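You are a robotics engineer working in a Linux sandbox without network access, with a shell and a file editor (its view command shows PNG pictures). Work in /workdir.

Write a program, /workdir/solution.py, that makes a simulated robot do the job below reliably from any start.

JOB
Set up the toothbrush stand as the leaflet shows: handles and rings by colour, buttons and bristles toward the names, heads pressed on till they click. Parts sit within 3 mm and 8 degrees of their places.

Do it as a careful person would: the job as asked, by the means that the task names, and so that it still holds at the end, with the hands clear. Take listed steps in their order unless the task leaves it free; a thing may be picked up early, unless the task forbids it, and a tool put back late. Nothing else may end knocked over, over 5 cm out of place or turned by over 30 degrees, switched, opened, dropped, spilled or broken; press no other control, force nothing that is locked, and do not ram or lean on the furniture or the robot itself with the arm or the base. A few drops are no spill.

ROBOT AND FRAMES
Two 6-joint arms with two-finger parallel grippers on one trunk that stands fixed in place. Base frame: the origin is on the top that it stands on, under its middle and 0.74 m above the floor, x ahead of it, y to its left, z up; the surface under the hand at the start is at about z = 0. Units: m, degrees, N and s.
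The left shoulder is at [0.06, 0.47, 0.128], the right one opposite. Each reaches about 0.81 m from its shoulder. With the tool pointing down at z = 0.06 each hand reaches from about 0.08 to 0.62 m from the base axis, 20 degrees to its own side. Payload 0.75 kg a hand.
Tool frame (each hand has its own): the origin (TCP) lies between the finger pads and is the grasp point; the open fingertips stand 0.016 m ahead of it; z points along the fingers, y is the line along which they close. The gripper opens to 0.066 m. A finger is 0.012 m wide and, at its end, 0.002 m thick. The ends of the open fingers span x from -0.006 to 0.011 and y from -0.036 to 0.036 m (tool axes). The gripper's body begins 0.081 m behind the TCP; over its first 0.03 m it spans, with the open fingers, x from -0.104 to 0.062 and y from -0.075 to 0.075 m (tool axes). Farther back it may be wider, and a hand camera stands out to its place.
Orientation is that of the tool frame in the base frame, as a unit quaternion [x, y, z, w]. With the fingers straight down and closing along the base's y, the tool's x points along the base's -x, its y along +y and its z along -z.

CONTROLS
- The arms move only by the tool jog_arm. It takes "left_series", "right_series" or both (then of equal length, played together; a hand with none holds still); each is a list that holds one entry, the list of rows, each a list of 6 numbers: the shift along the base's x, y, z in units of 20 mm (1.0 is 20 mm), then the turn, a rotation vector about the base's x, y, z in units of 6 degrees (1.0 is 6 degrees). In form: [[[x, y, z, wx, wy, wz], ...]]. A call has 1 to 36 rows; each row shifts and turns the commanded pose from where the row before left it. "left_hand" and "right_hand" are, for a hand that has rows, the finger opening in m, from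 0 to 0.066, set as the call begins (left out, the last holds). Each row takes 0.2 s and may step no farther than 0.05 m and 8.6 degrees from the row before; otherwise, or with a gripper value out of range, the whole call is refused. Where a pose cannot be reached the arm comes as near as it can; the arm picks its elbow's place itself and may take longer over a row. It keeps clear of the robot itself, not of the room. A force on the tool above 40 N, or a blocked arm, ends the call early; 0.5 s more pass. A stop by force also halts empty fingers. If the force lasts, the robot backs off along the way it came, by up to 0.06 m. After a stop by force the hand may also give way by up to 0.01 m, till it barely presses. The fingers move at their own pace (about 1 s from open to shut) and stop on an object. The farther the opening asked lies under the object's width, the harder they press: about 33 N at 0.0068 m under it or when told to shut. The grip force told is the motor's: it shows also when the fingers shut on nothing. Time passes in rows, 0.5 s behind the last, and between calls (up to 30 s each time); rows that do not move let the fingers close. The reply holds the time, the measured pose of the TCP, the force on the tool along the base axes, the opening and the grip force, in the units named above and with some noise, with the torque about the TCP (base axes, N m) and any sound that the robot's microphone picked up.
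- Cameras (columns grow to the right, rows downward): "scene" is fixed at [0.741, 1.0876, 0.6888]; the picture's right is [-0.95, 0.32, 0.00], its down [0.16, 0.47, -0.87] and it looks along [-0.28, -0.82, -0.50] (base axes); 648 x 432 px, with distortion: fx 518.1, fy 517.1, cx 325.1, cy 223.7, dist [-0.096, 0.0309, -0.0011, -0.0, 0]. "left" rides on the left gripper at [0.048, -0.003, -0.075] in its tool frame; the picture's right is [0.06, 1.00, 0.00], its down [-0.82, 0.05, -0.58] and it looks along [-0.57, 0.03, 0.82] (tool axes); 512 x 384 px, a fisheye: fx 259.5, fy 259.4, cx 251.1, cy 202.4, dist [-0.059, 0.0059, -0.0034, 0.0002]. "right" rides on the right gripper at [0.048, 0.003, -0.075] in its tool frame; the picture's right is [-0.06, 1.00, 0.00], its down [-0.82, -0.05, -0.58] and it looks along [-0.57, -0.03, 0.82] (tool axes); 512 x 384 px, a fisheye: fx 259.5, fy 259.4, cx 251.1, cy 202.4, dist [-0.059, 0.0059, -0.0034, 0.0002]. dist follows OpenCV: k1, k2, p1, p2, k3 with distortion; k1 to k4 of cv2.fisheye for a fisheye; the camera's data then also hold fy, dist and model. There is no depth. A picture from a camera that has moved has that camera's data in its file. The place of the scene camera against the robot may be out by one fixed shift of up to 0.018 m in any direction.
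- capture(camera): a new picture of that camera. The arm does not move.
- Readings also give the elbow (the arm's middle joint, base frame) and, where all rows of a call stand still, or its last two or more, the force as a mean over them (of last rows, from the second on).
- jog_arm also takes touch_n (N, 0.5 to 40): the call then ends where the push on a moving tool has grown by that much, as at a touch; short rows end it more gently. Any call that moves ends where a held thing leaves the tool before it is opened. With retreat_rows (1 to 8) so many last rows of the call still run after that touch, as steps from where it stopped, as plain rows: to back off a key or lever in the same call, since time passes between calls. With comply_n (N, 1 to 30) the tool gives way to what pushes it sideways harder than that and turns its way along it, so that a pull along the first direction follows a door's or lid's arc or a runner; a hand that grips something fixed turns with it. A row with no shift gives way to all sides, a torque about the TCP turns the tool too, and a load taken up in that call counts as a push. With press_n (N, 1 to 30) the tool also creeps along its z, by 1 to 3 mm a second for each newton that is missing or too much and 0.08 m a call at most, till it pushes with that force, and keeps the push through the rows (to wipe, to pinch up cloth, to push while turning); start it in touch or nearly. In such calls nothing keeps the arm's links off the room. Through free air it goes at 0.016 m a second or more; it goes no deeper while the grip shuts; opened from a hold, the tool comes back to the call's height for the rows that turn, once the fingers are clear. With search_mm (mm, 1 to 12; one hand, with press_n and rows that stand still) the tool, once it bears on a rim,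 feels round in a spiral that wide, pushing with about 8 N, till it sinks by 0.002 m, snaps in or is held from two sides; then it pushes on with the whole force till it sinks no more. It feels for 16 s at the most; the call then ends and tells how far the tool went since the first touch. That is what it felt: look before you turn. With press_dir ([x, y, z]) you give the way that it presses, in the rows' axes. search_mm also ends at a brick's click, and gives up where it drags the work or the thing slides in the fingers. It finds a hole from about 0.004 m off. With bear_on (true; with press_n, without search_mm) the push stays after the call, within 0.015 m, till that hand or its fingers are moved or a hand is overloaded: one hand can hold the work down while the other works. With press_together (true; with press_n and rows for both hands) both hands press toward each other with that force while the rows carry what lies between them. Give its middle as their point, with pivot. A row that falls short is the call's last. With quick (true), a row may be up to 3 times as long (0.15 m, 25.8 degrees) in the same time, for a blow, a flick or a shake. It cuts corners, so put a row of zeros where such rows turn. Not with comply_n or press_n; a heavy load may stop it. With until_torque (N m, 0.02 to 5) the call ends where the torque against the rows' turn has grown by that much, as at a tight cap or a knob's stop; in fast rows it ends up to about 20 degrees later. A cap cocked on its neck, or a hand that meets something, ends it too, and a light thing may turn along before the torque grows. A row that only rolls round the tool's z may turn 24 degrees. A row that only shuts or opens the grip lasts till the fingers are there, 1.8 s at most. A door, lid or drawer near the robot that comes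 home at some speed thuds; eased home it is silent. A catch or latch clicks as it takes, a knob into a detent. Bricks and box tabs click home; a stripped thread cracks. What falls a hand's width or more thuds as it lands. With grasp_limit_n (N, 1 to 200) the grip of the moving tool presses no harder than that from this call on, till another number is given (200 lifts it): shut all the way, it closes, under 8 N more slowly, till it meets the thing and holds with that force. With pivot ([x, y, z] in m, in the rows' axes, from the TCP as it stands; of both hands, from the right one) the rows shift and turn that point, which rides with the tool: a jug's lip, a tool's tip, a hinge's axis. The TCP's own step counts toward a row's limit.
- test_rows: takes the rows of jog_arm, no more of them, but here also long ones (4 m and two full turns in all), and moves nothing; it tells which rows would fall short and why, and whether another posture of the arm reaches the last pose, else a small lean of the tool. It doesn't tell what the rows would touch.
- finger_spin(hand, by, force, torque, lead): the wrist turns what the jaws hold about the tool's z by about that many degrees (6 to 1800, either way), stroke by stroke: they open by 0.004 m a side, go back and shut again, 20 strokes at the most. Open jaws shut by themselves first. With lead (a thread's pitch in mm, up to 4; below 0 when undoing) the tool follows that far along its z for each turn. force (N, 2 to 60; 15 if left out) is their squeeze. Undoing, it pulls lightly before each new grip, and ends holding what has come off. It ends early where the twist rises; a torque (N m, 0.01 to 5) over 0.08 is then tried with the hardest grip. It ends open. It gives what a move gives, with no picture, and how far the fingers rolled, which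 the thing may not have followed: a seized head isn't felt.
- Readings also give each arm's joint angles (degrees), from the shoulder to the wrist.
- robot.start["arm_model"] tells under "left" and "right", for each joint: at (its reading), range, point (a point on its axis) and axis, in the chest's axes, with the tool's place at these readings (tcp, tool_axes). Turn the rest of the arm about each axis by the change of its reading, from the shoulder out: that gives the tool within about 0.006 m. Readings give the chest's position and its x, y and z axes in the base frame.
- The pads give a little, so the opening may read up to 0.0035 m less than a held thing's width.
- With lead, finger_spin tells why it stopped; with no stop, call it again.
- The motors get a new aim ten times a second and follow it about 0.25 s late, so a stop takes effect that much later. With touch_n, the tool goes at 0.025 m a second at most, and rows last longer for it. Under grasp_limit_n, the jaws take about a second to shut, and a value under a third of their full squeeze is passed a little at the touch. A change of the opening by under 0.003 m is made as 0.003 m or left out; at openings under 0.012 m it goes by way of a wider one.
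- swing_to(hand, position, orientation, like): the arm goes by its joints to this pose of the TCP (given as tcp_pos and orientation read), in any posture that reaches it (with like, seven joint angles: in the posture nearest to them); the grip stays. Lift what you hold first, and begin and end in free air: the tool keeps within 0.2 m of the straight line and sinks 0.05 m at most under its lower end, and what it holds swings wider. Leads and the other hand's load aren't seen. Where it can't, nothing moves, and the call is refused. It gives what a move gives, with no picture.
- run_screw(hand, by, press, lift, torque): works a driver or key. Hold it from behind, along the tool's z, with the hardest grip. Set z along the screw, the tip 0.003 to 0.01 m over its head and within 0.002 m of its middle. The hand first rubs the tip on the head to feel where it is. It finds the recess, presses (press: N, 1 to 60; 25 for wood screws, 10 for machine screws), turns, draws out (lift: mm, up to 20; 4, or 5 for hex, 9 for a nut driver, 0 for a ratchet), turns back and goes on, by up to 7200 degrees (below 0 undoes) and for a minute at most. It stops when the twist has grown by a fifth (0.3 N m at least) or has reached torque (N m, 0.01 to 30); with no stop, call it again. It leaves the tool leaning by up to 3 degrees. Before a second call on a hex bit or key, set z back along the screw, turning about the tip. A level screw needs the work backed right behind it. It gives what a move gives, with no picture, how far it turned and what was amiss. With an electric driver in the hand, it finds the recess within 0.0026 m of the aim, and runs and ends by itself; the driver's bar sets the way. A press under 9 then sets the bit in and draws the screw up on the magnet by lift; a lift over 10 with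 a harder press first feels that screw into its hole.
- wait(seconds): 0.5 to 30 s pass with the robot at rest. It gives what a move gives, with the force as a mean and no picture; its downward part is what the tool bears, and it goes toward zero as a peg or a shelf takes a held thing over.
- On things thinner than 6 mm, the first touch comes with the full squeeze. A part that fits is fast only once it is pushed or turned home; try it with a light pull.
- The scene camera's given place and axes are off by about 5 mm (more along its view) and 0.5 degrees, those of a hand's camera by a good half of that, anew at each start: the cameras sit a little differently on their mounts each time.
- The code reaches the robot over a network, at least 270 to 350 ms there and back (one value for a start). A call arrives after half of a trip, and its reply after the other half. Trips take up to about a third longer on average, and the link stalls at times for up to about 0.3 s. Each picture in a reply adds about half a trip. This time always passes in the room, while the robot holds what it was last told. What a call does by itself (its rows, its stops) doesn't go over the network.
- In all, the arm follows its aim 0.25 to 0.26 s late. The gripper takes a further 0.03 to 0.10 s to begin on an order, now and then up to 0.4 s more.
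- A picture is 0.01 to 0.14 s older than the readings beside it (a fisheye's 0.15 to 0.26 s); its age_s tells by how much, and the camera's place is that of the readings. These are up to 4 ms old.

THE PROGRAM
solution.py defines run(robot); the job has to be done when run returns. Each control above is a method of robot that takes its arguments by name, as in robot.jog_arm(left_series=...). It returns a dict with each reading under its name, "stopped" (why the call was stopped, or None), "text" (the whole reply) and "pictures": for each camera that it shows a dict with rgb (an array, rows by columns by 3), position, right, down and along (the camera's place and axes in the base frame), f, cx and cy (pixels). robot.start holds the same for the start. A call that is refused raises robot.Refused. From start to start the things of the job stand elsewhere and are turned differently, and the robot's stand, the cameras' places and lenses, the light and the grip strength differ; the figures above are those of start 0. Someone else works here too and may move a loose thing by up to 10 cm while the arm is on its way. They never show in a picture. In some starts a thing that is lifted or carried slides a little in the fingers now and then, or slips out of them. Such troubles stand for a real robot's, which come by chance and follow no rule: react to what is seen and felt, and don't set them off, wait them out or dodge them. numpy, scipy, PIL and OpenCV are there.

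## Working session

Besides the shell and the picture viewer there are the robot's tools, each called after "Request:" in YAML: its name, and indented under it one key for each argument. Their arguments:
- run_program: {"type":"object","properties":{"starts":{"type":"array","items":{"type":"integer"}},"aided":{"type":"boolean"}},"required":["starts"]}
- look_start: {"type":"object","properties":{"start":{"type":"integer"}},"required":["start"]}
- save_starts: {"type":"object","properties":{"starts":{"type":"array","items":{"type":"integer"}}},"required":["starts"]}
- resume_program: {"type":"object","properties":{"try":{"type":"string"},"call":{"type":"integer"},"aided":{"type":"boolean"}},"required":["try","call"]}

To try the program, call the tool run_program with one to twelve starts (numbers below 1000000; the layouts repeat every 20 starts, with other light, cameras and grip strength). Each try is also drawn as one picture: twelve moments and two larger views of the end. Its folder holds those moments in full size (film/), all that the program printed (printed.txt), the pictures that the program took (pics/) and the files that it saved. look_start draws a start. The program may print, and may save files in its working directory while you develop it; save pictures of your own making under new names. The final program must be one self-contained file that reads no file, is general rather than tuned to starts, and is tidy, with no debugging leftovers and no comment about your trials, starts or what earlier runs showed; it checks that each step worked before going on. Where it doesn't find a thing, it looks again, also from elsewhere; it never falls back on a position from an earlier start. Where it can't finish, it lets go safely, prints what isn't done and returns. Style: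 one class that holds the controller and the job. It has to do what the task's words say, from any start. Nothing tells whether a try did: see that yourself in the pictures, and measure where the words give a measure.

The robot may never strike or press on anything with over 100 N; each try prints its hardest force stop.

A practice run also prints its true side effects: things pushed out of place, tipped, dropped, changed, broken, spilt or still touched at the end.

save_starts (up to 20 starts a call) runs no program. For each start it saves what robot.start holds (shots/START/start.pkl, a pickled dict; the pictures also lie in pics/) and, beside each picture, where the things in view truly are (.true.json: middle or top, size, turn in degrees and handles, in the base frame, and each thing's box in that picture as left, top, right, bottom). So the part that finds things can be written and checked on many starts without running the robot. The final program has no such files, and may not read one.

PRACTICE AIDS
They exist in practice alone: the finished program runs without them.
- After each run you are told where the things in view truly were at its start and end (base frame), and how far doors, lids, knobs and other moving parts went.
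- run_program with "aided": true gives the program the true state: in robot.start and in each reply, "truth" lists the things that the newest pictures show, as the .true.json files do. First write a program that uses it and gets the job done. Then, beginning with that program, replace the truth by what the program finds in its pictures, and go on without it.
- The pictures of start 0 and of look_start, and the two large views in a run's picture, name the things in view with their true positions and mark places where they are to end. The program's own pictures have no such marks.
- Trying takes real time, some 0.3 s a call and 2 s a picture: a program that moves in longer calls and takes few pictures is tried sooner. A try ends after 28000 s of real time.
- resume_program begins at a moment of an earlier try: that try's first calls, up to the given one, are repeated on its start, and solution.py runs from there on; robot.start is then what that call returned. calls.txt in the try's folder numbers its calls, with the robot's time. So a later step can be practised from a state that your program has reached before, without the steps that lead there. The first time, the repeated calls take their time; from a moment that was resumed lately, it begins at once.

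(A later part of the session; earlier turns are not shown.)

```bash
cd /workdir && cat src/25_colours.py src/27_grips.py src/30_filter.py
```

```text
# ---------------------------------------------------------------- colours and rough matching

# Each colour is a stretch, from washed out to full, in (log red/green, log blue/green), counted from the table's.
TABLE_BLUE = np.array([-0.16, 0.15])
HUES = {'table': [[-0.05, 0.05], [0.04, -0.05]], 'white': [[0.16, -0.16], [0.24, -0.28]],
        'wood': [[0.33, -0.42], [0.41, -0.58]], 'green': [[-0.01, -0.26], [-0.2, -0.48]],
        'teal': [[-0.26, -0.13], [-1.2, -0.12]], 'blue': [[-0.04, 0.23], [-0.35, 0.65]],
        'pink': [[0.36, -0.01], [0.85, 0.09]], 'yellow': [[0.3, -0.78], [0.36, -1.9]]}
HUE_OF = {'stand': 'white', 'leaflet': 'white', 'head': 'white', 'block': 'wood', 'board': 'wood', 'cup': 'green'}


def hue_charts():
    """For each colour, how much each cell of the colour plane belongs to it."""
    plane = np.stack(np.meshgrid(*[np.arange(-200, 200) / 100] * 2), -1)
    charts = []
    for a, b in np.array(list(HUES.values())):
        along = np.clip((plane - a) @ (b - a) / np.square(b - a).sum(), 0, 1)
        charts.append(-np.linalg.norm(plane - a - along[..., None] * (b - a), axis=-1) / 0.025)
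    charts = np.exp(charts - np.max(charts, 0))
    return dict(zip(HUES, (charts / charts.sum(0)).astype(np.float32)))


HUE_CHARTS = hue_charts()


def probe_rows(sides, *ends):
    """Rows of (height, radius, margin inward, margin outward, angle round the line of sight)."""
    rows = [(*station, angle) for station in sides for angle in (0, 180)]
    rows += [(*station, sign * angle) for station, sign in zip(ends, (-1, 1)) for angle in (35, 70, 110, 145)]
    return np.array(rows) * [0.001, 0.001, 0.001, 0.001, DEG]


PROBES = {'handle': probe_rows([(z, 14, 4, 4) for z in (8, 32, 50, 70, 85, 97)] + [(114, 10.3, 3, 3)],
                               (0, 14, 5, 4), (117, 9.5, 3, 4)),
          'ring': probe_rows([(1, 9, 1.7, 2), (7, 9, 1.7, 2)], (0, 9, 1.7, 2), (8, 9, 1.7, 2)),
          'head': probe_rows([(4, 6.5, 3, 3), (14, 5.8, 3, 3), (25, 4.8, 2.5, 3), (36, 3.7, 2.2, 3)], (0, 6.5, 3, 4)),
          'cup': probe_rows([(8, 24, 7, 6), (28, 25, 7, 6), (48, 26, 7, 6), (68, 27, 7, 6)], (0, 23.5, 7, 6), (75, 27, 7, 6))}
BRUSH_CORNERS = np.array([[x * side, y, z] for x, y in ((4.8, 2.2), (4.2, -11)) for side in (-1, 1) for z in (58, 78)]) / 1000
FOUND = {'stand': 0.55, 'leaflet': 0.4, 'board': 0.5, 'block': 0.4, 'cup': 0.45, 'handle': 0.4, 'ring': 0.42, 'head': 0.6}
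LENGTH = {'handle': SHAFT_TOP, 'ring': RING_HEIGHT, 'head': 0.08, 'cup': 0.075}
SEATS = {'stand': np.c_[HOLE_X, np.zeros(5), np.full(5, HOLE_FLOOR)],
         'block': np.array([[0, y, 0.006] for y in (-0.09, -0.03, 0.03, 0.09)]),
         'board': np.array([[0.028, y, 0.012] for y in (-0.09, -0.03, 0.03, 0.09)])}


def flat_probes(kind, eye, margin):
    """Pairs of points within and without the outline of a slab or the leaflet, seen from eyes in its frame."""
    size = SLABS.get(kind)
    corners = LEAFLET if size is None else np.array([[-1, -1, 2], [1, -1, 2], [1, 1, 2], [-1, 1, 2]]) * size / 2
    inner, outer = [], []
    for a, b, c in zip(corners, np.roll(corners, -1, 0), np.roll(corners, -2, 0)):
        points, outward = stroke(a, b, 0.035)[0], unit(b - c)
        facing = ((eye - a) @ outward > 0) * (size is not None)
        inner.append(points - margin * outward)
        outer.append(points + margin * outward - facing[:, None, None] * a[2] * UP)
    for x, radius in zip(HOLE_X, HOLE_RADIUS) if kind == 'stand' else ():
        radial = np.array([[1, 0, 0], [-1, 0, 0], [0, 1, 0], [0, -1, 0]])
        inner.append([x, 0, size[2]] + (radius + 0.006) * radial)
        outer.append(np.tile([x, 0, size[2]] + (radius - 0.007) * radial, (len(eye), 1, 1)))
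    return np.vstack(inner), np.concatenate(outer, 1)


def probes(kind, T, view, widen):
    """Pairs of points just within and just without the outline that a view would show at poses T."""
    eye = view.T[:3, 3]
    if kind not in PROBES:
        local = (inverse(T) @ np.r_[eye, 1])[:, :3]
        return [carry(T, points) for points in flat_probes(kind, local, (0.007 if kind in SLABS else 0.014) * widen)]
    z, radius, inward, outward, angle = PROBES[kind].T[..., None]
    axis = T[:, None, :3, 2]
    centres = T[:, None, :3, 3] + z * axis
    ray = centres - eye
    side = unit(np.cross(axis + 1e-4, ray))
    out = np.cos(angle) * side + np.sin(angle) * unit(np.cross(ray, side))
    rim = centres + radius * unit(out - axis * (out * axis).sum(-1, keepdims=True))
    pixel = np.linalg.norm(ray, axis=-1, keepdims=True) / view.focal[0]
    inner, outer = rim - inward * out, rim + (widen * outward + pixel) * out
    if kind == 'head':
        corners, angle = carry(T, BRUSH_CORNERS), np.arange(-45, 226, 27)[:, None] * DEG
        out = np.cos(angle) * side[:, :1] + np.sin(angle) * unit(np.cross(ray, side))[:, :1]
        rim = np.take_along_axis(corners, (out @ corners.swapaxes(1, 2)).argmax(2)[..., None], 1)
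        inner = np.concatenate([inner, 0.8 * rim + 0.2 * corners.mean(1, keepdims=True)], 1)
        outer = np.concatenate([outer, rim + (widen * 0.002 + pixel[:, :1]) * out], 1)
    return inner, outer


def nudged_many(T, d):
    return pose(T[:3, 3] + d[:, :3], Rotation.from_rotvec(d[:, 3:]).as_matrix() @ T[:3, :3])


# ---------------------------------------------------------------- ways to hold the parts

# For each grip: its height on the part, the width there, the step of its headings round the part,
# its pitches against the part's axis, and what speaks against it.
GRIPS = {'handle': [(0.088, 0.028, 15, range(-60, 91, 15), 0)],
         'ring': [(0.004, 0.018, 15, range(-90, 91, 10), 0)],
         'head': [(0.066, 0.011, 180, range(-60, 81, 10), 0), (0.03, 0.0086, 15, (-60, -45, -30, 30, 45, 60, 75), 0.7)],
         'cup': [(0.058, 0.052, 15, range(-60, 76, 15), 0)]}
OPENING = {'handle': 0.040, 'ring': 0.030, 'head': 0.030, 'cup': OPEN}
SQUEEZE = {'handle': 200, 'ring': 200, 'head': 200, 'cup': 12}
BEST_PITCH = {'handle': 15 * DEG, 'ring': 5 * DEG, 'head': 10 * DEG, 'cup': 15 * DEG}
# How far over its seat a part first has to fit, and how far it may slide when pushed lightly.
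ENTRY = {'handle': 0.020, 'ring': 0.008, 'head': SHAFT_TOP - HEAD_SEAT, 'cup': 0.020}
PLAY = {'handle': 0.0005, 'ring': 0.0012, 'head': 0.0018, 'cup': 0.001}
HOVER = 0.045
FACED = ('handle', 'head')
SPINS = upright(np.zeros(3), np.arange(0, 360, 15) * DEG)
RING_FLIPPED = pose(RING_HEIGHT * UP, about(0, np.pi))


def lowest(kind, T):
    """The height of a round part's lowest point."""
    radius, z = PROFILES[kind].T
    return T[2, 3] + (z * T[2, 2] - radius * np.sin(tilt_of(T))).min()


def grasps(kind, T):
    """Tool poses in the frame of a part that rests at T, with their widths and what speaks against them."""
    rows, lying = [], tilt_of(T) > 15 * DEG
    for height, width, step, pitches, against in GRIPS[kind]:
        headings = np.arctan2(T[2, 1], T[2, 0]) + np.array([0, np.pi]) if lying else np.arange(90, 450, step) * DEG
        rows += [(height, width, heading, pitch * DEG, against) for heading in headings for pitch in pitches
                 if not (lying and step == 180)]
    height, width, heading, pitch, against = np.array(rows).T
    R = hand_axes(heading, pitch)
    depth = 0.004 + 0.005 * np.abs(np.sin(pitch)) * (kind != 'ring')
    tools = T @ pose(height[:, None] * UP - R @ PAD + depth[:, None] * R[..., 2], R)
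    tips = carry(tools, PAD + np.array([[-0.005, 0, 0], [0.005, 0, 0]]))[..., 2].min(1)
    tools = shifted(tools, np.maximum(lowest(kind, T) + 0.001 - tips, 0)[:, None] * UP)
    return inverse(T) @ tools, width, against + 0.3 * np.abs(pitch - BEST_PITCH[kind]) + 0.25 * (pitch < 0) * (kind != 'ring')


def leaning(kind, G):
    """How a part leans as it is put on the table with grasps G: a ring falls flat from there by itself."""
    fingers = G[:, :3, 2]
    lean = np.clip(np.arccos(-fingers[:, 2:].clip(-1, 1)) - 45 * DEG, 0, 45 * DEG) * (kind == 'ring')
    R = Rotation.from_rotvec(lean * unit(np.cross(UP, fingers))).as_matrix()
    return pose((0.009 * np.sin(lean) + 0.004 * np.cos(lean)) * UP - 0.004 * R[..., 2], R)


# ---------------------------------------------------------------- the controller and the job

FITTED, THERE, HIDDEN, GONE = 'fitted', 'there', 'hidden', 'gone'
OFFSETS, FLEX, MOUNT, WANDER = slice(0, 6), slice(6, 9), slice(9, 15), slice(15, 21)
FLEXING = [1, 2, 4]
WANDER_SPREAD = np.array([0.0004] * 3 + [0.15 * DEG] * 3)
ARM_SPREAD = np.r_[np.array([1.5, 0.8, 0.8, 3, 2.5, 1.5]) * DEG, np.array([0.05, 0.2, 0.4]) * DEG,
                   [0.004] * 3, [0.35 * DEG] * 3, WANDER_SPREAD]
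SAG = np.array([0, 0.13, 0.16, 0.6, 0.5, 0]) * DEG
FRICTION = np.array([0.29, 0.1, 0.45, 0.08, 0.1, 0.36]) * DEG
FRICTION_PER_LOAD = np.array([0, 0.075, 0, 0.2, 0, 0]) * DEG
JOINT_SETS = (np.arange(1, 64)[:, None] >> np.arange(6) & 1).astype(bool)
PARKED = np.array([0, -25, 75, 0, 100, 0]) * DEG
HEIGHTS = {'leaflet': 0.275, 'stand': 0.04, 'block': 0.04, 'board': 0.04, 'cup': 0.08, 'handle': 0.16, 'ring': 0.02, 'head': 0.095}
SLIDE_ON_TABLE = np.array([0.002, 0.002, 0.0001, 0.0005, 0.0005, 1.2 * DEG])
SLIDE_IN_SEAT = np.array([0.0007, 0.0007, 0.0015, DEG, DEG, DEG])
SLIDE_IN_HAND = np.array([0.002, 0.0003, 0.002, DEG, 3 * DEG, 1.5 * DEG])
BASES = np.array([[0.0, -0.59], [0.15, 0.59]])


class ToothbrushJob:
    """Holds the robot, what is known of the table, and the steps of the job.

    One Kalman filter holds the poses of all things together with what is wrong in the readings of
    the arms and in the places of the cameras. Every picture is fitted with the known outlines and
    fed to it, so the arms grow more exact as the work goes on.
    """

    def __init__(self, robot):
        self.robot = robot
        self.reading = robot.start
        self.covariance = np.zeros((0, 0))
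        self.things = []
        self.table = np.array([[-0.35, -0.59], [0.75, 0.59]])
        self.ceiling, self.overhang = HEIGHTS['leaflet'], 0.04
        self.random = np.random.default_rng(0)
        self.arms = {hand: self.new_arm(hand) for hand in HANDS}
        for hand in HANDS:
            self.guess_aim(hand)
        self.scene = Record(error=np.zeros(6), slot=self.new_slot([0.009] * 3 + [0.6 * DEG] * 3), blue=TABLE_BLUE, light=4.9)
        self.stand, self.leaflet, self.board, self.block, self.cup = map(
            self.new_thing, ('stand', 'leaflet', 'board', 'block', 'cup'))
        self.handles, self.rings = ([self.new_thing(kind, colour) for colour in COLOURS] for kind in ('handle', 'ring'))
        self.heads = [self.new_thing('head') for _ in COLOURS]
        for part, seat in zip(self.handles + [self.cup], SEATS['stand']):
            part.holder, part.seat = self.stand, seat
        for ring, handle in zip(self.rings, self.handles):
            ring.holder, ring.seat = handle, SHOULDER_Z * UP
        self.views, self.sounds, self.given_up = [], [], []

    # ------------------------------------------------------------ the filter

    def new_slot(self, spread):
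        n = len(self.covariance)
        self.covariance = np.pad(self.covariance, (0, len(spread)))
        self.covariance[n:, n:] = np.diag(np.square(spread))
        return slice(n, n + len(spread))

    def new_arm(self, hand):
        read = self.read_pose(hand)
        q = self.read_joints(hand)
        return Record(error=np.zeros(21), slot=self.new_slot(ARM_SPREAD), q=q,
                      mount=inverse(read) @ self.given_pose(self.robot.start['pictures'][hand]),
                      aim=None, lag=None, doubt=None, opening=self.reading[hand + '_gripper_width'],
                      pictured=None, view=None, load=None, blue=TABLE_BLUE, light=4.9)

    def new_thing(self, kind, colour=None):
        thing = Record(slot=self.new_slot(np.zeros(6)), name=f'{colour} {kind}' if colour else kind, kind=kind,
                       hue=colour or HUE_OF[kind], T=pose(-UP), hand=None, base=None, lost=True, fits=0, facing=0,
                       verdict=HIDDEN, missed=0, rest=None, holder=None, seat=None, clicked=False)
        self.things.append(thing)
        return thing

    def reset(self, thing, T, spread, hand=None, base=None):
        """Gives a thing a new pose: in the tool's frame if a hand holds it, tied to its base if it has one."""
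        thing.T, thing.hand, thing.base, thing.lost, thing.missed = T, hand, base, False, 0
        self.covariance[thing.slot, :] = self.covariance[:, thing.slot] = 0
        if base:
            tie = lever(T[:3, 3] - base.T[:3, 3])
            self.covariance[thing.slot, :] = tie @ self.covariance[base.slot, :]
            self.covariance[:, thing.slot] = self.covariance[:, base.slot] @ tie.T
        self.loosen(thing, spread)

    def relocate(self, thing, T, spread, base):
        """Notes that a thing has come to rest at T, and all that sits on it with it."""
        moved = T @ inverse(thing.rest if thing.hand else thing.T)
        self.reset(thing, T, spread, base=base)
        for rider in self.riders(thing)[1:]:
            self.reset(rider, moved @ rider.T, [0.001] * 3 + [DEG] * 3, base=rider.base)

    def riders(self, thing):
        """A thing and all that sits on it."""
        return [thing] + [rider for other in self.things if other.base is thing for rider in self.riders(other)]

    def loosen(self, thing, spread):
        """Doubts the pose of a thing along with those of its riders; a held thing turns about the pads."""
        ties = np.zeros((len(self.covariance), 6))
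        for rider in [thing] if thing.hand else self.riders(thing):
            ties[rider.slot] = lever(rider.T[:3, 3] - (PAD if thing.hand else thing.T[:3, 3])) * spread
        self.covariance += ties @ ties.T

    def correct(self, H, miss):
        """Takes in measurements that are scaled to a spread of one."""
        PH = self.covariance @ H.T
        gain = np.linalg.solve(H @ PH + np.eye(len(miss)), PH.T).T
        step = gain @ miss
        self.covariance = self.covariance - gain @ PH.T
        self.covariance = (self.covariance + self.covariance.T) / 2
        for owner in (*self.arms.values(), self.scene):
            owner.error = owner.error + step[owner.slot]
        for thing in self.things:
            thing.T = nudged(thing.T, step[thing.slot])

    def joint_error(self, hand, q):
        error = self.arms[hand].error
        total = error[OFFSETS].copy()
        total[FLEXING] += error[FLEX] * self.flex_load(hand, q)
        return total

    @staticmethod
    def flex_load(hand, q):
        return weight_torque(hand, q)[FLEXING] - [8.0, 4.3, 0.0]

    def true_joints(self, hand, q=None):
        q = self.arms[hand].q if q is None else q
        return q + self.joint_error(hand, q)

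    def tool(self, hand, q=None):
        """Where the tool truly is, now or at the joint readings q."""
        return nudged(forward(hand, self.true_joints(hand, q)), self.arms[hand].error[WANDER])

    def tool_slope(self, hand, q=None):
        """How the tool's true pose changes with the filter's state."""
        arm = self.arms[hand]
        q = arm.q if q is None else q
        J = jacobian(hand, self.true_joints(hand, q))
        slope = np.zeros((6, len(self.covariance)))
        slope[:, arm.slot] = np.hstack([J, J[:, FLEXING] * self.flex_load(hand, q), np.zeros((6, 6)), np.eye(6)])
        return slope

    def mount(self, hand):
        """The camera's pose in the tool's frame."""
        return nudged(self.arms[hand].mount, self.arms[hand].error[MOUNT])

    def where(self, thing):
        return self.tool(thing.hand) @ thing.T if thing.hand else thing.T

    def thing_slope(self, thing):
        slope = np.zeros((6, len(self.covariance)))
        if thing.hand:
            tool = self.tool(thing.hand)
            slope = lever(tool[:3, :3] @ thing.T[:3, 3]) @ self.tool_slope(thing.hand)
        if thing.slot:
            slope[:, thing.slot] = np.kron(np.eye(2), tool[:3, :3]) if thing.hand else np.eye(6)
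        return slope

    def aim_view(self, view):
        """Sets the view's pose from the filter and returns how it changes with the state."""
        if view.name == 'scene':
            view.T = nudged(view.given, self.scene.error)
            slope = np.zeros((6, len(self.covariance)))
            slope[:, self.scene.slot] = np.eye(6)
            return slope
        arm, q = self.arms[view.name], view.stances[view.name][0]
        tool = self.tool(view.name, q)
        view.T = tool @ self.mount(view.name)
        slope = lever(view.T[:3, 3] - tool[:3, 3]) @ self.tool_slope(view.name, q)
        slope[:, arm.slot][:, MOUNT] = np.kron(np.eye(2), tool[:3, :3])
        return slope

    def seeming_slope(self, view, thing):
        """How the pose in which a view shows a thing changes with the state."""
        camera = self.aim_view(view)
        return self.thing_slope(thing) - lever(self.where(thing)[:3, 3] - view.T[:3, 3]) @ camera

    # ------------------------------------------------------------ readings and pictures

    def read_pose(self, hand):
        return pose(self.reading[hand + '_tcp_pos'], Rotation.from_quat(self.reading[hand + '_orientation']).as_matrix())

    def read_joints(self, hand):
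        q = np.array(self.reading[hand + '_joint angles'])[[0, 1, 3, 4, 5, 6]] * JOINT_SIGNS[hand] * DEG
        weight = np.array([1e4] * 3 + [1e3] * 3)
        A = np.vstack([jacobian(hand, q) * weight[:, None], 2e3 * np.eye(6)])
        miss = np.r_[gap(forward(hand, q), self.read_pose(hand)) * weight, np.zeros(6)]
        return q + np.linalg.lstsq(A, miss, rcond=None)[0]

    def take_reading(self, reply):
        self.reading = reply
        self.sounds.append(str(reply.get('heard') or ''))
        for hand, arm in self.arms.items():
            arm.q, arm.opening = self.read_joints(hand), reply[hand + '_gripper_width']

    @staticmethod
    def given_pose(picture):
        axes = np.array([picture['right'], picture['down'], picture['along']], float).T
        return pose(picture['position'], Rotation.from_matrix(axes).as_matrix())

    def capture(self, camera):
        view = self.new_view(camera, self.robot.capture(camera=camera)['pictures'][camera])
        self.views = self.views[-13:] + [view]
        return view

    def new_view(self, camera, picture):
        view = Record(name=camera, image=np.asarray(picture['rgb'], np.float32), given=self.given_pose(picture),
                      focal=np.array([picture['f'], picture.get('fy', picture['f'])]),
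                      centre=np.array([picture['cx'], picture['cy']]), fisheye=picture.get('model') == 'fisheye',
                      dist=np.array(picture.get('dist', np.zeros(5)), float), veto=False)
        if camera in self.arms:
            arm = self.arms[camera]
            arm.q = joints_near(camera, view.given @ inverse(arm.mount), arm.q, 0.01)
            kept = 0 if arm.pictured is None else np.exp(-np.linalg.norm(arm.q - arm.pictured) / 0.4 - 0.02)
            wander = np.arange(len(self.covariance))[arm.slot][WANDER]
            arm.error[WANDER] *= kept
            self.covariance[wander, :] *= kept
            self.covariance[:, wander] *= kept
            self.covariance[wander, wander] += (1 - kept ** 2) * WANDER_SPREAD ** 2
            arm.pictured = arm.q
            arm.view = view
        view.stances = {hand: (arm.q, arm.opening) for hand, arm in self.arms.items()}
        self.aim_view(view)
        height, width = view.image.shape[:2]
        view.grid = rays(view, np.stack(np.meshgrid(np.arange(1.5, width, 4), np.arange(1.5, height, 4)), -1)) @ view.T[:3, :3]
        view.blocked = self.robot_mask(view)
        self.sort_colours(view)
        return view

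    def hand_mask(self, view, opening):
        """Pixels of a hand's camera that show its fingers or nothing."""
        rim = (cv2.blur(view.image.max(2), (5, 5)) < 12).astype(np.uint8)
        labels = cv2.connectedComponents(rim)[1]
        mask = rim * np.isin(labels, labels[[0, 0, -1, -1], [0, -1, 0, -1]])
        tool = view.T @ inverse(self.mount(view.name))
        for hull in FINGER_HULLS:
            for side in (-1, 1):
                self.draw_hull(mask, view, carry(tool, (hull + [0, opening / 2, 0]) * [1, side, 1]))
        return mask

    def robot_mask(self, view):
        """Pixels that show the robot or nothing."""
        mask = np.zeros(view.image.shape[:2], np.uint8)
        self.draw_balls(mask, view, POST_BALLS)
        for hand, (q, opening) in view.stances.items():
            if hand == view.name:
                mask |= self.hand_mask(view, opening)
            self.draw_balls(mask, view, np.vstack(self.robot_balls(hand, q, opening)[2 * (hand == view.name):]))
        mask[:2] = mask[-2:] = mask[:, :2] = mask[:, -2:] = 1
        return cv2.dilate(mask, np.ones((5, 5), np.uint8))

    @staticmethod
    def draw_hull(mask, view, corners):
        t = np.linspace(0, 1, 4)[:, None, None, None]
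        uv = project(view, (corners[:, None] * t + corners * (1 - t)).reshape(-1, 3))
        cv2.fillConvexPoly(mask, cv2.convexHull(np.round(uv * 8).astype(np.int32)), 1, shift=3)

    @staticmethod
    def draw_solid(mask, view, corners):
        """Draws a large convex solid, by way of a coarse grid of rays."""
        planes = ConvexHull(carry(inverse(view.T), corners)).equations
        slope = view.grid @ planes[:, :3].T
        meets = -planes[:, 3] / np.where(slope == 0, 1e-9, slope)
        hit = np.where(slope < 0, meets, 0).max(-1).clip(0) < np.where(slope > 0, meets, np.inf).min(-1)
        mask |= cv2.resize(hit.astype(np.uint8), mask.shape[::-1], interpolation=cv2.INTER_LINEAR)

    @staticmethod
    def draw_balls(mask, view, balls):
        local = carry(inverse(view.T), balls[:, :3])
        distance = np.linalg.norm(local, axis=1)
        ahead = local[:, 2] > (0.15 if view.fisheye else 0.6) * distance
        for uv, radius in zip(pixels(view, local[ahead]), balls[ahead, 3] / distance[ahead] * view.focal[0]):
            cv2.circle(mask, (int(uv[0] * 8), int(uv[1] * 8)), int(min(radius, 400) * 8.6), 1, -1, shift=3)

    def robot_balls(self, hand, q, opening):
        """The gripper, the forearm, the upper arm and the base of an arm, at the joint readings q."""
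        balls = tool_balls(opening)
        upper, fore = (np.c_[links, np.full(len(links), LINK_RADIUS)] for links in arm_balls(hand, self.true_joints(hand, q)))
        return np.c_[carry(self.tool(hand, q), balls[:, :3]), balls[:, 3]], fore, upper, BASE_BALLS + np.r_[SHOULDER[hand], 0]

    def balls_of(self, thing):
        balls = PART_BALLS.get(thing.kind, PEG_BALLS)
        return np.c_[carry(self.where(thing), balls[:, :3]), balls[:, 3]]

    def hidden_mask(self, view, thing):
        """Pixels where something may stand in front of this thing."""
        mask = view.blocked.copy()
        for other in self.things:
            if other is not thing and not other.lost and (thing.kind in SLABS or self.in_front(view, other, thing)):
                if other.kind in PART_BALLS:
                    self.draw_balls(mask, view, self.balls_of(other))
                elif other.kind == 'leaflet' and self.in_front(view, other, thing):
                    self.draw_solid(mask, view, carry(other.T, LEAFLET_BULK))
        return mask

    # ------------------------------------------------------------ fitting outlines

    def fit(self, view, thing, T, prior, start=None):
        """Fits a thing's outline to the edges in a view, from near pose T whose covariance is prior."""
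        blocked = self.hidden_mask(view, thing) if thing.slot else np.zeros_like(view.blocked)
        firm = np.zeros((7, 7))
        firm[:6, :6], firm[6, 6] = np.linalg.inv(prior + 1e-10 * np.eye(6)), 0.2 ** -2
        x = np.r_[np.zeros(6) if start is None else start, 0]
        for reach in (7, 5, 4, 3, 2, 2):
            now = nudged(T, x[:6])
            eye = carry(inverse(now), view.T[:3, 3])
            if thing.slot:
                step = 2.5 * np.linalg.norm(eye) / view.focal[0]
                points, along, outward, kinds = outline(thing.kind, eye, step)
            else:
                points, along, outward, kinds = finger_outline(self.arms[thing.hand].opening)
            points, along, outward = carry(now, points), along @ now[:3, :3].T, outward @ now[:3, :3].T
            uv = project(view, points)
            slope = (project(view, points[:, None] + 1e-5 * np.eye(3)) - uv[:, None]) / 1e-5
            normals = unit(np.einsum('ni,nij->nj', along, slope)[:, ::-1] * [1, -1])
            pull = np.einsum('nij,nj->ni', slope, normals)
            sign = np.where((pull * outward).sum(1) < 0, -1, 1)[:, None]
            shown = (sample(1 - blocked.astype(np.float32), uv) > 0.9) & self.exposed(thing, points, view.T[:3, 3])
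            if shown.sum() < 12:
                return None
            uv, normals, pull, kinds = uv[shown], (normals * sign)[shown], (pull * sign)[shown], kinds[shown]
            J = np.c_[pull, np.cross(points[shown] - now[:3, 3], pull), kinds > 0]
            miss, strength = find_edges(view.image, uv, normals, reach, (kinds == 3) * 1.0 - (kinds == 2))
            miss = miss - x[6] * J[:, 6]
            trust = np.clip(strength / 8 - 0.25, 0, 1) / 0.4 ** 2
            step = np.zeros(7)
            for _ in range(4):
                weight = trust / (1 + ((miss - J @ step) / (0.25 * reach)) ** 2) ** 2
                step = np.linalg.solve(J.T @ (J * weight[:, None]) + firm, J.T @ (weight * miss) - firm @ x)
            x = x + step
        miss = miss - J @ step
        info = J.T @ (J * weight[:, None])
        pulled = J.T @ (weight * (miss + J @ x))
        grow = info[:6, 6] / (info[6, 6] + firm[6, 6])
        good = (np.abs(miss) < 0.8) & (strength > 3)
        return Record(nudge=x[:6], info=info[:6, :6] - np.outer(grow, info[6, :6]), pull=pulled[:6] - grow * pulled[6],
                      support=good.mean(), count=good.sum(), uv=uv + normals * miss[:, None], good=good)

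    def exposed(self, thing, points, eye):
        """Which of these points of a thing are not sunk in a slab or hidden behind its edge."""
        free = np.ones(len(points), bool)
        for slab in self.things if thing.kind in PROFILES else ():
            if slab.kind in SLABS and not slab.lost:
                top = SLABS[slab.kind][2]
                low = points[:, 2] < top - 0.0015
                through = points + (eye - points) * ((top - points[:, 2]) / np.maximum(eye[2] - points[:, 2], 1e-3))[:, None]
                for place in (points, through):
                    free &= ~(low & (np.abs(carry(inverse(slab.T), place)[:, :2]) < SLABS[slab.kind][:2] / 2).all(1))
        return free

    def absorb(self, view, thing, fit, limit=None):
        """Feeds a fit to the filter, unless it is more at odds with it than limit."""
        slope = self.seeming_slope(view, thing)
        size = 0.02 * np.linalg.norm(fit.nudge[:3]) + 0.003 * np.linalg.norm(fit.nudge[3:])
        distance = np.linalg.norm(self.where(thing)[:3, 3] - view.T[:3, 3])
        floor = np.square([0.0001 + 0.0004 * distance + size] * 3 + [0.06 * DEG + 5 * size] * 3)
        axis = np.r_[0, 0, 0, self.where(thing)[:3, 2]] * (thing.kind == 'head')
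        soften = np.linalg.inv(np.eye(6) + fit.info @ (np.diag(floor) + (15 * DEG) ** 2 * np.outer(axis, axis)))
        scale = np.array([1e-3] * 3 + [1e-2] * 3)
        values, vectors = np.linalg.eigh(soften @ fit.info * np.outer(scale, scale))
        root, vectors = np.sqrt(values[values > 1e-4]), vectors[:, values > 1e-4]
        H, miss = (vectors * root).T / scale @ slope, vectors.T @ (soften @ fit.pull * scale) / root
        fit.odds = miss @ np.linalg.solve(H @ self.covariance @ H.T + np.eye(len(miss)), miss)
        if limit and fit.odds > limit:
            return False
        self.correct(H, miss)
        self.aim_view(view)
        return True

    def fit_fingers(self, view):
        """Finds how the camera sits on its hand from the edges of the fingers."""
        fingers = Record(kind='fingers', hand=view.name, T=np.eye(4), slot=None)
        slope = self.seeming_slope(view, fingers)
        prior, tool = slope @ self.covariance @ slope.T, self.tool(view.name)
        unsure = np.trace(prior[:3, :3]) > 0.002 ** 2
        starts = [np.r_[tool[:3, :3] @ [x, y, z], 0, 0, 0] for x in (-0.004, 0, 0.004) for y in (-0.004, 0, 0.004)
                  for z in (-0.005, 0, 0.005)] if unsure else [None]
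        fits = [fit for fit in (self.fit(view, fingers, tool, prior, start) for start in starts) if fit]
        best = max(fits, key=lambda fit: fit.count, default=None)
        found = bool(best) and best.support > 0.7 and self.absorb(view, fingers, best, 60)
        view.blocked = self.robot_mask(view)
        return found
```

```bash
cd /workdir && cat src/40_finding.py
```

```text
    # ------------------------------------------------------------ finding things by their colour

    def sort_colours(self, view):
        """Finds how much each pixel looks like each colour, with the table as the standard."""
        camera = self.arms.get(view.name, self.scene)
        log = np.log(view.image + 6)
        hue, view.light = log[..., [0, 2]] - log[..., 1:2], log.mean(2)
        uv = project(view, self.table_points(0.012) * [1, 1, 0])
        uv = uv[sample(1 - view.blocked.astype(np.float32), uv) > 0.9]
        hues, lights = sample(hue, uv), sample(view.light, uv)
        for reach in (0.15, 0.1, 0.07):
            blue = (np.linalg.norm(hues - camera.blue, axis=1) < reach) & (lights > 3.7)
            if blue.sum() > 60:
                camera.blue, camera.light = np.median(hues[blue], 0), np.median(lights[blue])
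        view.hue = (hue - camera.blue).astype(np.float32)
        cells = np.clip(view.hue * 100 + 200, 0, 399)
        view.like = {name: cv2.remap(chart, cells, None, cv2.INTER_LINEAR) for name, chart in HUE_CHARTS.items()}
        view.like['white'] *= np.clip((view.light - camera.light + 0.8) / 0.3, 0, 1)

    def open_mask(self, view, thing):
        """One for the pixels that may show this thing, zero for those that something else accounts for."""
        mask = view.blocked.copy()
        for other in self.things:
            if other is thing or other.lost:
                continue
            if other.kind in PART_BALLS:
                if other.hue == thing.hue or thing.kind not in PART_BALLS or self.in_front(view, other, thing):
                    self.draw_balls(mask, view, self.balls_of(other) + [0, 0, 0, 0.003 * (other.hue == thing.hue)])
            elif other.kind == 'leaflet':
                self.draw_solid(mask, view, carry(other.T, LEAFLET_BULK * [1.04, 1.08, 1.04]))
            elif other.hue == thing.hue:
                self.draw_solid(mask, view, carry(other.T, box_corners(SLABS[other.kind] * [0.5, 0.5, 1] + 0.003)))
            elif other.kind == 'stand' and thing.kind == 'ring' and carry(inverse(other.T), view.T[:3, 3])[1] < -0.04:
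                self.draw_solid(mask, view, carry(other.T, box_corners([0.16, 0.003, 0.031]) - [0, 0.04, 0]))
        return 1 - mask.astype(np.float32)

    def in_front(self, view, one, other):
        """Whether one thing may hide some of the other."""
        places = np.array([self.where(thing)[:3, 3] for thing in (one, other)]) - view.T[:3, 3]
        if np.linalg.norm((places[0] - places[1])[:2]) < 0.015:
            return other.lost or places[0, 2] > places[1, 2]
        return other.lost or np.linalg.norm(places[0, :2]) < np.linalg.norm(places[1, :2]) - 0.015 or bool(one.hand)

    def match(self, view, mask, thing, T, widen=1.0):
        """For poses T: the share of the outline that the view shows, and the share where it looks like the thing."""
        inner, outer = probes(thing.kind, T, view, widen)
        within, without = project(view, inner), project(view, outer)
        shown = sample(mask, within) * self.exposed(thing, inner.reshape(-1, 3), view.T[:3, 3]).reshape(inner.shape[:-1])
        beside = sample(mask, without)
        shown = shown * (0.3 + 0.7 * beside)
        if thing.hue == 'white':
            beside = beside * np.clip(1.3 - np.abs(sample(view.light, within) - sample(view.light, without)) / 0.2, 0, 1)
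        alike = sample(view.like[thing.hue], within)
        if thing.kind == 'ring':
            # So small a thing blurs into its ground: its colour need show only in part of it.
            contrast = np.linalg.norm(sample(view.hue, within) - sample(view.hue, without), axis=-1)
            alike = np.maximum(alike, np.minimum(contrast / 0.3, 1) * np.minimum(3 * alike.mean(1, keepdims=True), 1))
        return shown.mean(1), (shown * alike * (1 - beside * sample(view.like[thing.hue], without))).mean(1)

    def ground(self, points):
        """The height of what lies under these points."""
        height = np.zeros(points.shape[:-1])
        for slab in self.things:
            if slab.kind in SLABS and not slab.lost:
                local, size = carry(inverse(slab.T), points)[..., :2], SLABS[slab.kind]
                height[(np.abs(local) < size[:2] / 2).all(-1)] = size[2]
                for seat in SEATS[slab.kind]:
                    height[np.linalg.norm(local - seat[:2], axis=-1) < 0.008] = seat[2]
        return height

    def resting(self, kind, places):
        """The poses in which a thing rests, for rows of (x and y of its middle, yaw, tilt, roll)."""
        R = about(2, places[:, 2]) @ about(1, places[:, 3])
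        T = pose(np.c_[places[:, :2], np.zeros(len(places))] - LENGTH.get(kind, 0) / 2 * R[..., 2], R)
        if kind in PROFILES:
            radius, z = PROFILES[kind][PROFILES[kind][:, 0] > 0.003].T
            centres = carry(T, z[:, None] * UP)
            low = centres + radius[:, None] * R[:, None, :, 0] * (places[:, 3, None, None] > 0)
            T[:, 2, 3] += (self.ground(low) - low[..., 2]).max(1)
        return T @ upright((0, 0, 0), places[:, 4] * (kind == 'head'))

    def seeds(self, thing, views, masks, n):
        """Places where a thing might be, going by the pixels of its colour."""
        random, kind, T = self.random, thing.kind, thing.T
        tilt = np.round(tilt_of(T) / (np.pi / 2)) % 2 * np.pi / 2
        found = [np.r_[carry(T, LENGTH.get(kind, 0) / 2 * UP)[:2], np.arctan2(T[1, 2], T[0, 2]) if tilt else yaw_of(T), tilt, 0]]
        for view, mask in zip(views, masks):
            v, u = np.nonzero(view.like[thing.hue] * mask > 0.5)
            if not len(u):
                continue
            chosen = random.integers(len(u), size=4 * n)
            tilt = random.choice([0, 90 * DEG, 50 * DEG], 4 * n, p=[0.5, 0.4, 0.1]) * (kind in PROFILES)
            places = np.c_[np.zeros((4 * n, 2)), random.uniform(-np.pi, np.pi, 4 * n), tilt, np.zeros(4 * n)]
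            if kind in SLABS:
                spots = random.uniform([-0.5, -0.5, 1], [0.5, 0.5, 1], (4 * n, 3)) * SLABS[kind]
            elif kind == 'leaflet':
                spots = LEAFLET[0] + random.uniform(0, 1, (4 * n, 2)) @ (LEAFLET[[1, 3]] - LEAFLET[0])
            else:
                spots = random.uniform(0.1, 0.8, (4 * n, 1)) * LENGTH[kind] * UP
            spots = carry(self.resting(kind, places), spots[:, None])[:, 0]
            level = spots[:, 2] + (kind in PROFILES) * random.uniform(0, 0.012, 4 * n)
            places[:, :2] = (on_level(view, np.c_[u[chosen], v[chosen]], level) - spots)[:, :2]
            found.append(places[self.on_table(places)][:n])
        for slab in self.things if kind in PROFILES else ():
            if slab.kind in SEATS:
                seats = carry(slab.T, np.vstack([SEATS[slab.kind], SEATS[slab.kind] * [-1, 1, 1]]))
                found.append(np.c_[seats[:, :2], np.zeros((len(seats), 3))])
        return np.vstack(found)

    def on_table(self, points, margin=0.0):
        return ((points[..., :2] > self.table[0] + margin) & (points[..., :2] < self.table[1] - margin)).all(-1)

    def search(self, thing, views):
        """The resting pose in which a thing best matches these views, and how well."""
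        kind, random = thing.kind, self.random
        masks = [self.open_mask(view, thing) for view in views]
        small = kind in PROFILES
        places = self.seeds(thing, views, masks, (2000 if small else 6000) // len(views))
        step = np.array([0.008, 0.008, 0.4, 0.3] if small else [0.03, 0.03, 0.15, 0])
        for widen, kept in ((2.5, 80), (2, 60), (2, 40), (1.5, 25), (1, 15), (1, 8), (1, 4), (1, 1)):
            T = self.resting(kind, places)
            shown, alike = 0.3, 0.0
            for view, mask in zip(views, masks):
                weight = np.minimum(view.focal[0] / 500 / np.linalg.norm(T[:, :3, 3] - view.T[:3, 3], axis=1), 2) ** 2
                seen, matched = self.match(view, mask, thing, T, widen)
                shown, alike = shown + weight * seen, alike + weight * matched
            unusual = 0.04 * (places[:, 3] > 0) + 0.04 * ~np.isin(places[:, 3], (0, 90 * DEG))
            score = alike / shown * self.on_table(places) - unusual
            order = np.argsort(-score)[:kept]
            best = T[order[0]], score[order[0]]
            changed = np.repeat(places[order], 500 // kept, 0)
            changed[:, :3] += step[:3] * random.normal(size=(len(changed), 3)) * random.lognormal(-0.5, 1, (len(changed), 1))
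            changed[:, 2] += np.pi * (random.random(len(changed)) < 0.15)
            changed[:, 4] += random.choice([0, 0.3, 3], len(changed)) * random.normal(size=len(changed))
            leaning = (changed[:, 3] > 0) & (random.random(len(changed)) < 0.4)
            changed[leaning, 3] = np.clip(changed[leaning, 3] + step[3] * random.normal(size=leaning.sum()), 0, 90 * DEG)
            places, step = np.vstack([places[order], changed]), step * 0.72
        return best

    def find_table(self, views):
        """Sets the bounds of the table to the rectangle in which the views show its blue."""
        grid = np.stack(np.meshgrid(np.arange(-0.6, 1.0, 0.01), np.arange(-1, 1, 0.01), [0], indexing='ij'), -1)[:, :, 0]
        blue = np.zeros(grid.shape[:2])
        for view in views:
            blue += sample((view.like['table'] - 0.3) * (1 - view.blocked), project(view, grid))
        spans = [slice(None), slice(50, 150)]
        for axis in (0, 1, 0, 1):
            sums = np.r_[0, np.cumsum(blue[:, spans[1]].sum(1) if axis == 0 else blue[spans[0]].sum(0))]
            end = np.argmax(sums - np.minimum.accumulate(sums))
            spans[axis] = slice(end - np.argmin(sums[end::-1]), max(end, 1))
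        corners = grid[spans[0], spans[1]][[0, -1], [0, -1], :2]
        self.table = np.array([np.minimum(corners[0], BASES[0]), np.maximum(corners[1], BASES[1])])

    def find(self, thing, views):
        """Searches the views for a thing and notes where it is; False if they do not show it."""
        thing.lost = True
        T, score = self.search(thing, views)
        if score < FOUND[thing.kind]:
            return False
        tilt = tilt_of(T)
        level = [0.0004, 0.5 * DEG] if tilt < DEG else [0.001, 4 * DEG] if tilt > 89 * DEG else [0.003, 12 * DEG]
        if thing.kind not in PROFILES:
            level = [0.0002, 0.05 * DEG]
        if thing.kind in ('block', 'board') and T[:3, 0] @ thing.T[:3, 0] < 0:
            T = T @ upright((0, 0, 0), np.pi)
        under = [slab for slab in (self.stand, self.board, self.block) if thing.kind in PROFILES and not slab.lost
                 and box_distance(T[:3, 3], slab.T, SLABS[slab.kind] * [0.5, 0.5, 1]) < 0.001]
        self.relocate(thing, T, [0.008, 0.008, level[0], level[1], level[1], 4 * DEG], under[0] if under else None)
        thing.fits = thing.facing = 0
        return True

    def observe(self, view, thing, support=0.6):
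        """Measures a thing in a view and tells how that went."""
        slope = self.seeming_slope(view, thing)
        prior, T = slope @ self.covariance @ slope.T, self.where(thing)
        mask = self.open_mask(view, thing)
        root = np.linalg.cholesky(prior + np.diag([0.0005] * 3 + [0.003] * 3) ** 2)
        x = np.zeros((1, 6))
        for step, n, kept, widen in ((1.3, 300, 15, 2), (0.5, 150, 8, 1.5), (0.25, 100, 4, 1), (0.12, 60, 1, 1)):
            x = np.vstack([x, np.repeat(x, n // len(x), 0) + step * self.random.normal(size=(n // len(x) * len(x), 6))])
            shown, alike = self.match(view, mask, thing, nudged_many(T, x @ root.T), widen)
            if kept == 15 and shown.mean() < 0.2:
                x, shown, alike = 0 * x, 0 * shown, 0 * alike
                break
            order = np.argsort(0.004 * np.square(x).sum(1) - alike / (shown + 0.1))[:kept]
            x, shown, alike = x[order], shown[order], alike[order]
        verdict = THERE if alike[0] > 0.3 * shown[0] else GONE if shown[0] > 0.5 else HIDDEN
        thing.report = (shown[0], alike[0] / max(shown[0], .01))
        if thing.kind == 'leaflet' or (verdict != THERE and not thing.hand):
            return verdict
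        fit = self.fit(view, thing, T, prior, root @ x[0] * (np.trace(prior[:3, :3]) > 0.0015 ** 2))
        good = fit and fit.support > support + 0.1 * (verdict != THERE) and fit.count > (50 if thing.kind in SLABS else 14)
        good = good and self.absorb(view, thing, fit, 40)
        thing.report += (fit.support, fit.count, getattr(fit, 'odds', -1)) if fit else ()
        return FITTED if good else verdict

    def find_stand(self, views):
        """Takes the stand from the view that shows it best; the views that agree set their cameras by it."""
        stand = self.stand
        found = sorted((self.search(stand, [view]) + (view,) for view in views), key=lambda one: -one[1])
        if found[0][1] < FOUND['stand']:
            return []
        self.reset(stand, found[0][0], [0.05, 0.05, 0.0002, 0.05 * DEG, 0.05 * DEG, 6 * DEG])
        fit = self.fit(found[0][2], stand, stand.T, np.diag([0.005] * 3 + [2 * DEG] * 3) ** 2)
        if not fit or fit.support < 0.6:
            stand.lost = True
            return []
        self.absorb(found[0][2], stand, fit)
        return [found[0][2]] + [view for _, _, view in found[1:] if self.observe(view, stand) == FITTED]

    def find_all(self, wanted, views):
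        """Searches the views for these things; twice over, as each thing found explains some of what they show."""
        for view in views:
            self.aim_view(view)
            view.blocked = self.robot_mask(view)
        for thing in wanted * (len(wanted) > 1):
            self.find(thing, views)
        for thing in wanted:
            if self.find(thing, views):
                measured = 0
                for view in sorted(views, key=lambda view: np.linalg.norm(view.T[:3, 3] - thing.T[:3, 3]) / view.focal[0]):
                    measured += measured < 3 and self.observe(view, thing) == FITTED

    # ------------------------------------------------------------ which way buttons and bristles face

    def spin(self, thing, angle, spread):
        """Turns what is known of a thing about its own axis, and doubts the result by spread."""
        thing.T = thing.T @ upright((0, 0, 0), angle)
        self.covariance[thing.slot, thing.slot][3:, 3:] += spread ** 2 * np.outer(thing.T[:3, 2], thing.T[:3, 2])

    def see_button(self, view, handle):
        """Looks for the button on the side of a handle that faces the camera."""
        T = self.where(handle)
        eye = carry(inverse(T), view.T[:3, 3]) - BUTTON_Z * UP
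        fit = abs(unit(eye)[2]) < 0.88 and self.fit(view, handle, T, np.diag([0.0015] * 3 + [DEG] * 3) ** 2)
        if not fit or fit.support < 0.6:
            return False
        T = nudged(T, fit.nudge)
        aside = np.arange(-76, 77, 2) * DEG
        angles, z = np.arctan2(eye[0], -eye[1]) + aside, np.arange(-0.014, 0.0141, 0.0005)
        radial = np.c_[np.sin(angles), -np.cos(angles), 0 * angles]
        uv = project(view, carry(T, 0.0149 * radial + (BUTTON_Z + z)[:, None, None] * UP))
        hue, free = sample(view.hue, uv), sample(1 - self.hidden_mask(view, handle).astype(np.float32), uv)
        body = np.median(hue[:, 20:-20].reshape(-1, 2), 0)
        to_white = np.mean(HUES['white'], 0) - body
        if to_white @ to_white < 0.3 ** 2:
            return False
        pale = np.clip((hue - body) @ to_white / (to_white @ to_white), 0, 1)
        best = (0.35, None)
        for middle in aside[np.abs(aside) < 47 * DEG]:
            for height in (-0.002, 0, 0.002):
                away = np.hypot(0.0149 * (aside - middle), z[:, None] - height)
                spot, round_it = away < 0.0045, (away > 0.008) & (away < 0.011) & (np.abs(aside) < 50 * DEG)
                contrast = pale[spot].mean() - 1.5 * pale[round_it].mean()
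                if contrast > best[0] and free[away < 0.008].min() > 0.9:
                    best = (contrast, np.maximum(pale - 0.5 * pale[spot].max(), 0) * (away < 0.008))
        if best[1] is None:
            return False
        middle = (best[1] @ aside).sum() / best[1].sum()
        spread = (0.8 + 2.5 * (middle / (45 * DEG)) ** 2) * DEG + 25 * np.linalg.norm(eye) / view.focal[0]
        return self.take_facing(view, handle, wrap(np.arctan2(eye[0], -eye[1]) + middle), spread)

    def take_facing(self, view, thing, miss, spread):
        """Feeds the filter how far a view shows a thing turned about its axis; views that agree add to its facing."""
        slope = self.where(thing)[:3, 2] @ self.seeming_slope(view, thing)[3:]
        if thing.facing and miss ** 2 < 9 * (slope @ self.covariance @ slope + spread ** 2):
            thing.facing = min(thing.facing + 1, 3)
        elif thing.facing > 1:
            thing.facing -= 1
            return False
        else:
            self.spin(thing, miss, 20 * DEG)
            miss, thing.facing = 0.0, 1
        self.correct(slope[None] / spread, np.array([miss / spread]))
        return True

    def face_head(self, views, head):
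        """Finds roughly which way the bristles face, from the head's silhouettes."""
        angles = np.arange(0, 360, 10) * DEG
        T = np.repeat(self.where(head) @ upright((0, 0, 0), angles), 25, 0)
        T = shifted(T, np.tile([[x, y, 0] for x, y in 0.0008 * (np.array(list(np.ndindex(5, 5))) - 2)], (36, 1)))
        score = np.zeros(36)
        for view in views:
            shown, alike = self.match(view, self.open_mask(view, head), head, T)
            score += (alike / (shown + 0.2)).reshape(36, 25).max(1)
        score = ndimage.uniform_filter1d(score, 3, mode='wrap')
        best = score.argmax()
        margin = score[best] - score[np.abs(wrap(angles - angles[best])) > 45 * DEG].max()
        if margin > 0.04:
            self.spin(head, angles[best], 12 * DEG)
        return margin

    def see_bristles(self, view, head):
        """Measures which way the bristles face, from the stripes that the top tufts make."""
        T, middle = self.where(head), np.array([0, -0.0072, 0.0775])
        eye = carry(inverse(T), view.T[:3, 3]) - middle
        if unit(eye)[2] < 0.65 or np.linalg.norm(eye) > 0.22:
            return False
        angles = np.arange(-30, 31) * DEG
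        patch = np.stack(np.meshgrid(np.arange(-0.0055, 0.0056, 0.00025), np.arange(-0.003, 0.0031, 0.0005), 0), -1)
        points = middle + np.einsum('aij,yxj->ayxi', about(2, angles), patch[:, :, 0])
        uv = project(view, carry(T, points))
        free = sample(1 - self.hidden_mask(view, head).astype(np.float32), uv[30]).min(0) > 0.9
        if free.sum() < 24:
            return False
        slopes = np.diff(sample(view.light, uv), axis=2)[..., free[1:] & free[:-1]]
        stripes = np.square(slopes.mean(1)).sum(1)
        best = stripes.argmax()
        head.report = (stripes[best] / np.square(slopes[best]).mean(0).sum(), np.sqrt(stripes[best]))
        if not 3 < best < len(angles) - 4 or stripes[best] < 0.6 * np.square(slopes[best]).mean(0).sum():
            return False
        weights = np.maximum(stripes - 0.8 * stripes[best], 0)
        return self.take_facing(view, head, weights @ angles / weights.sum(), 2 * DEG)
```

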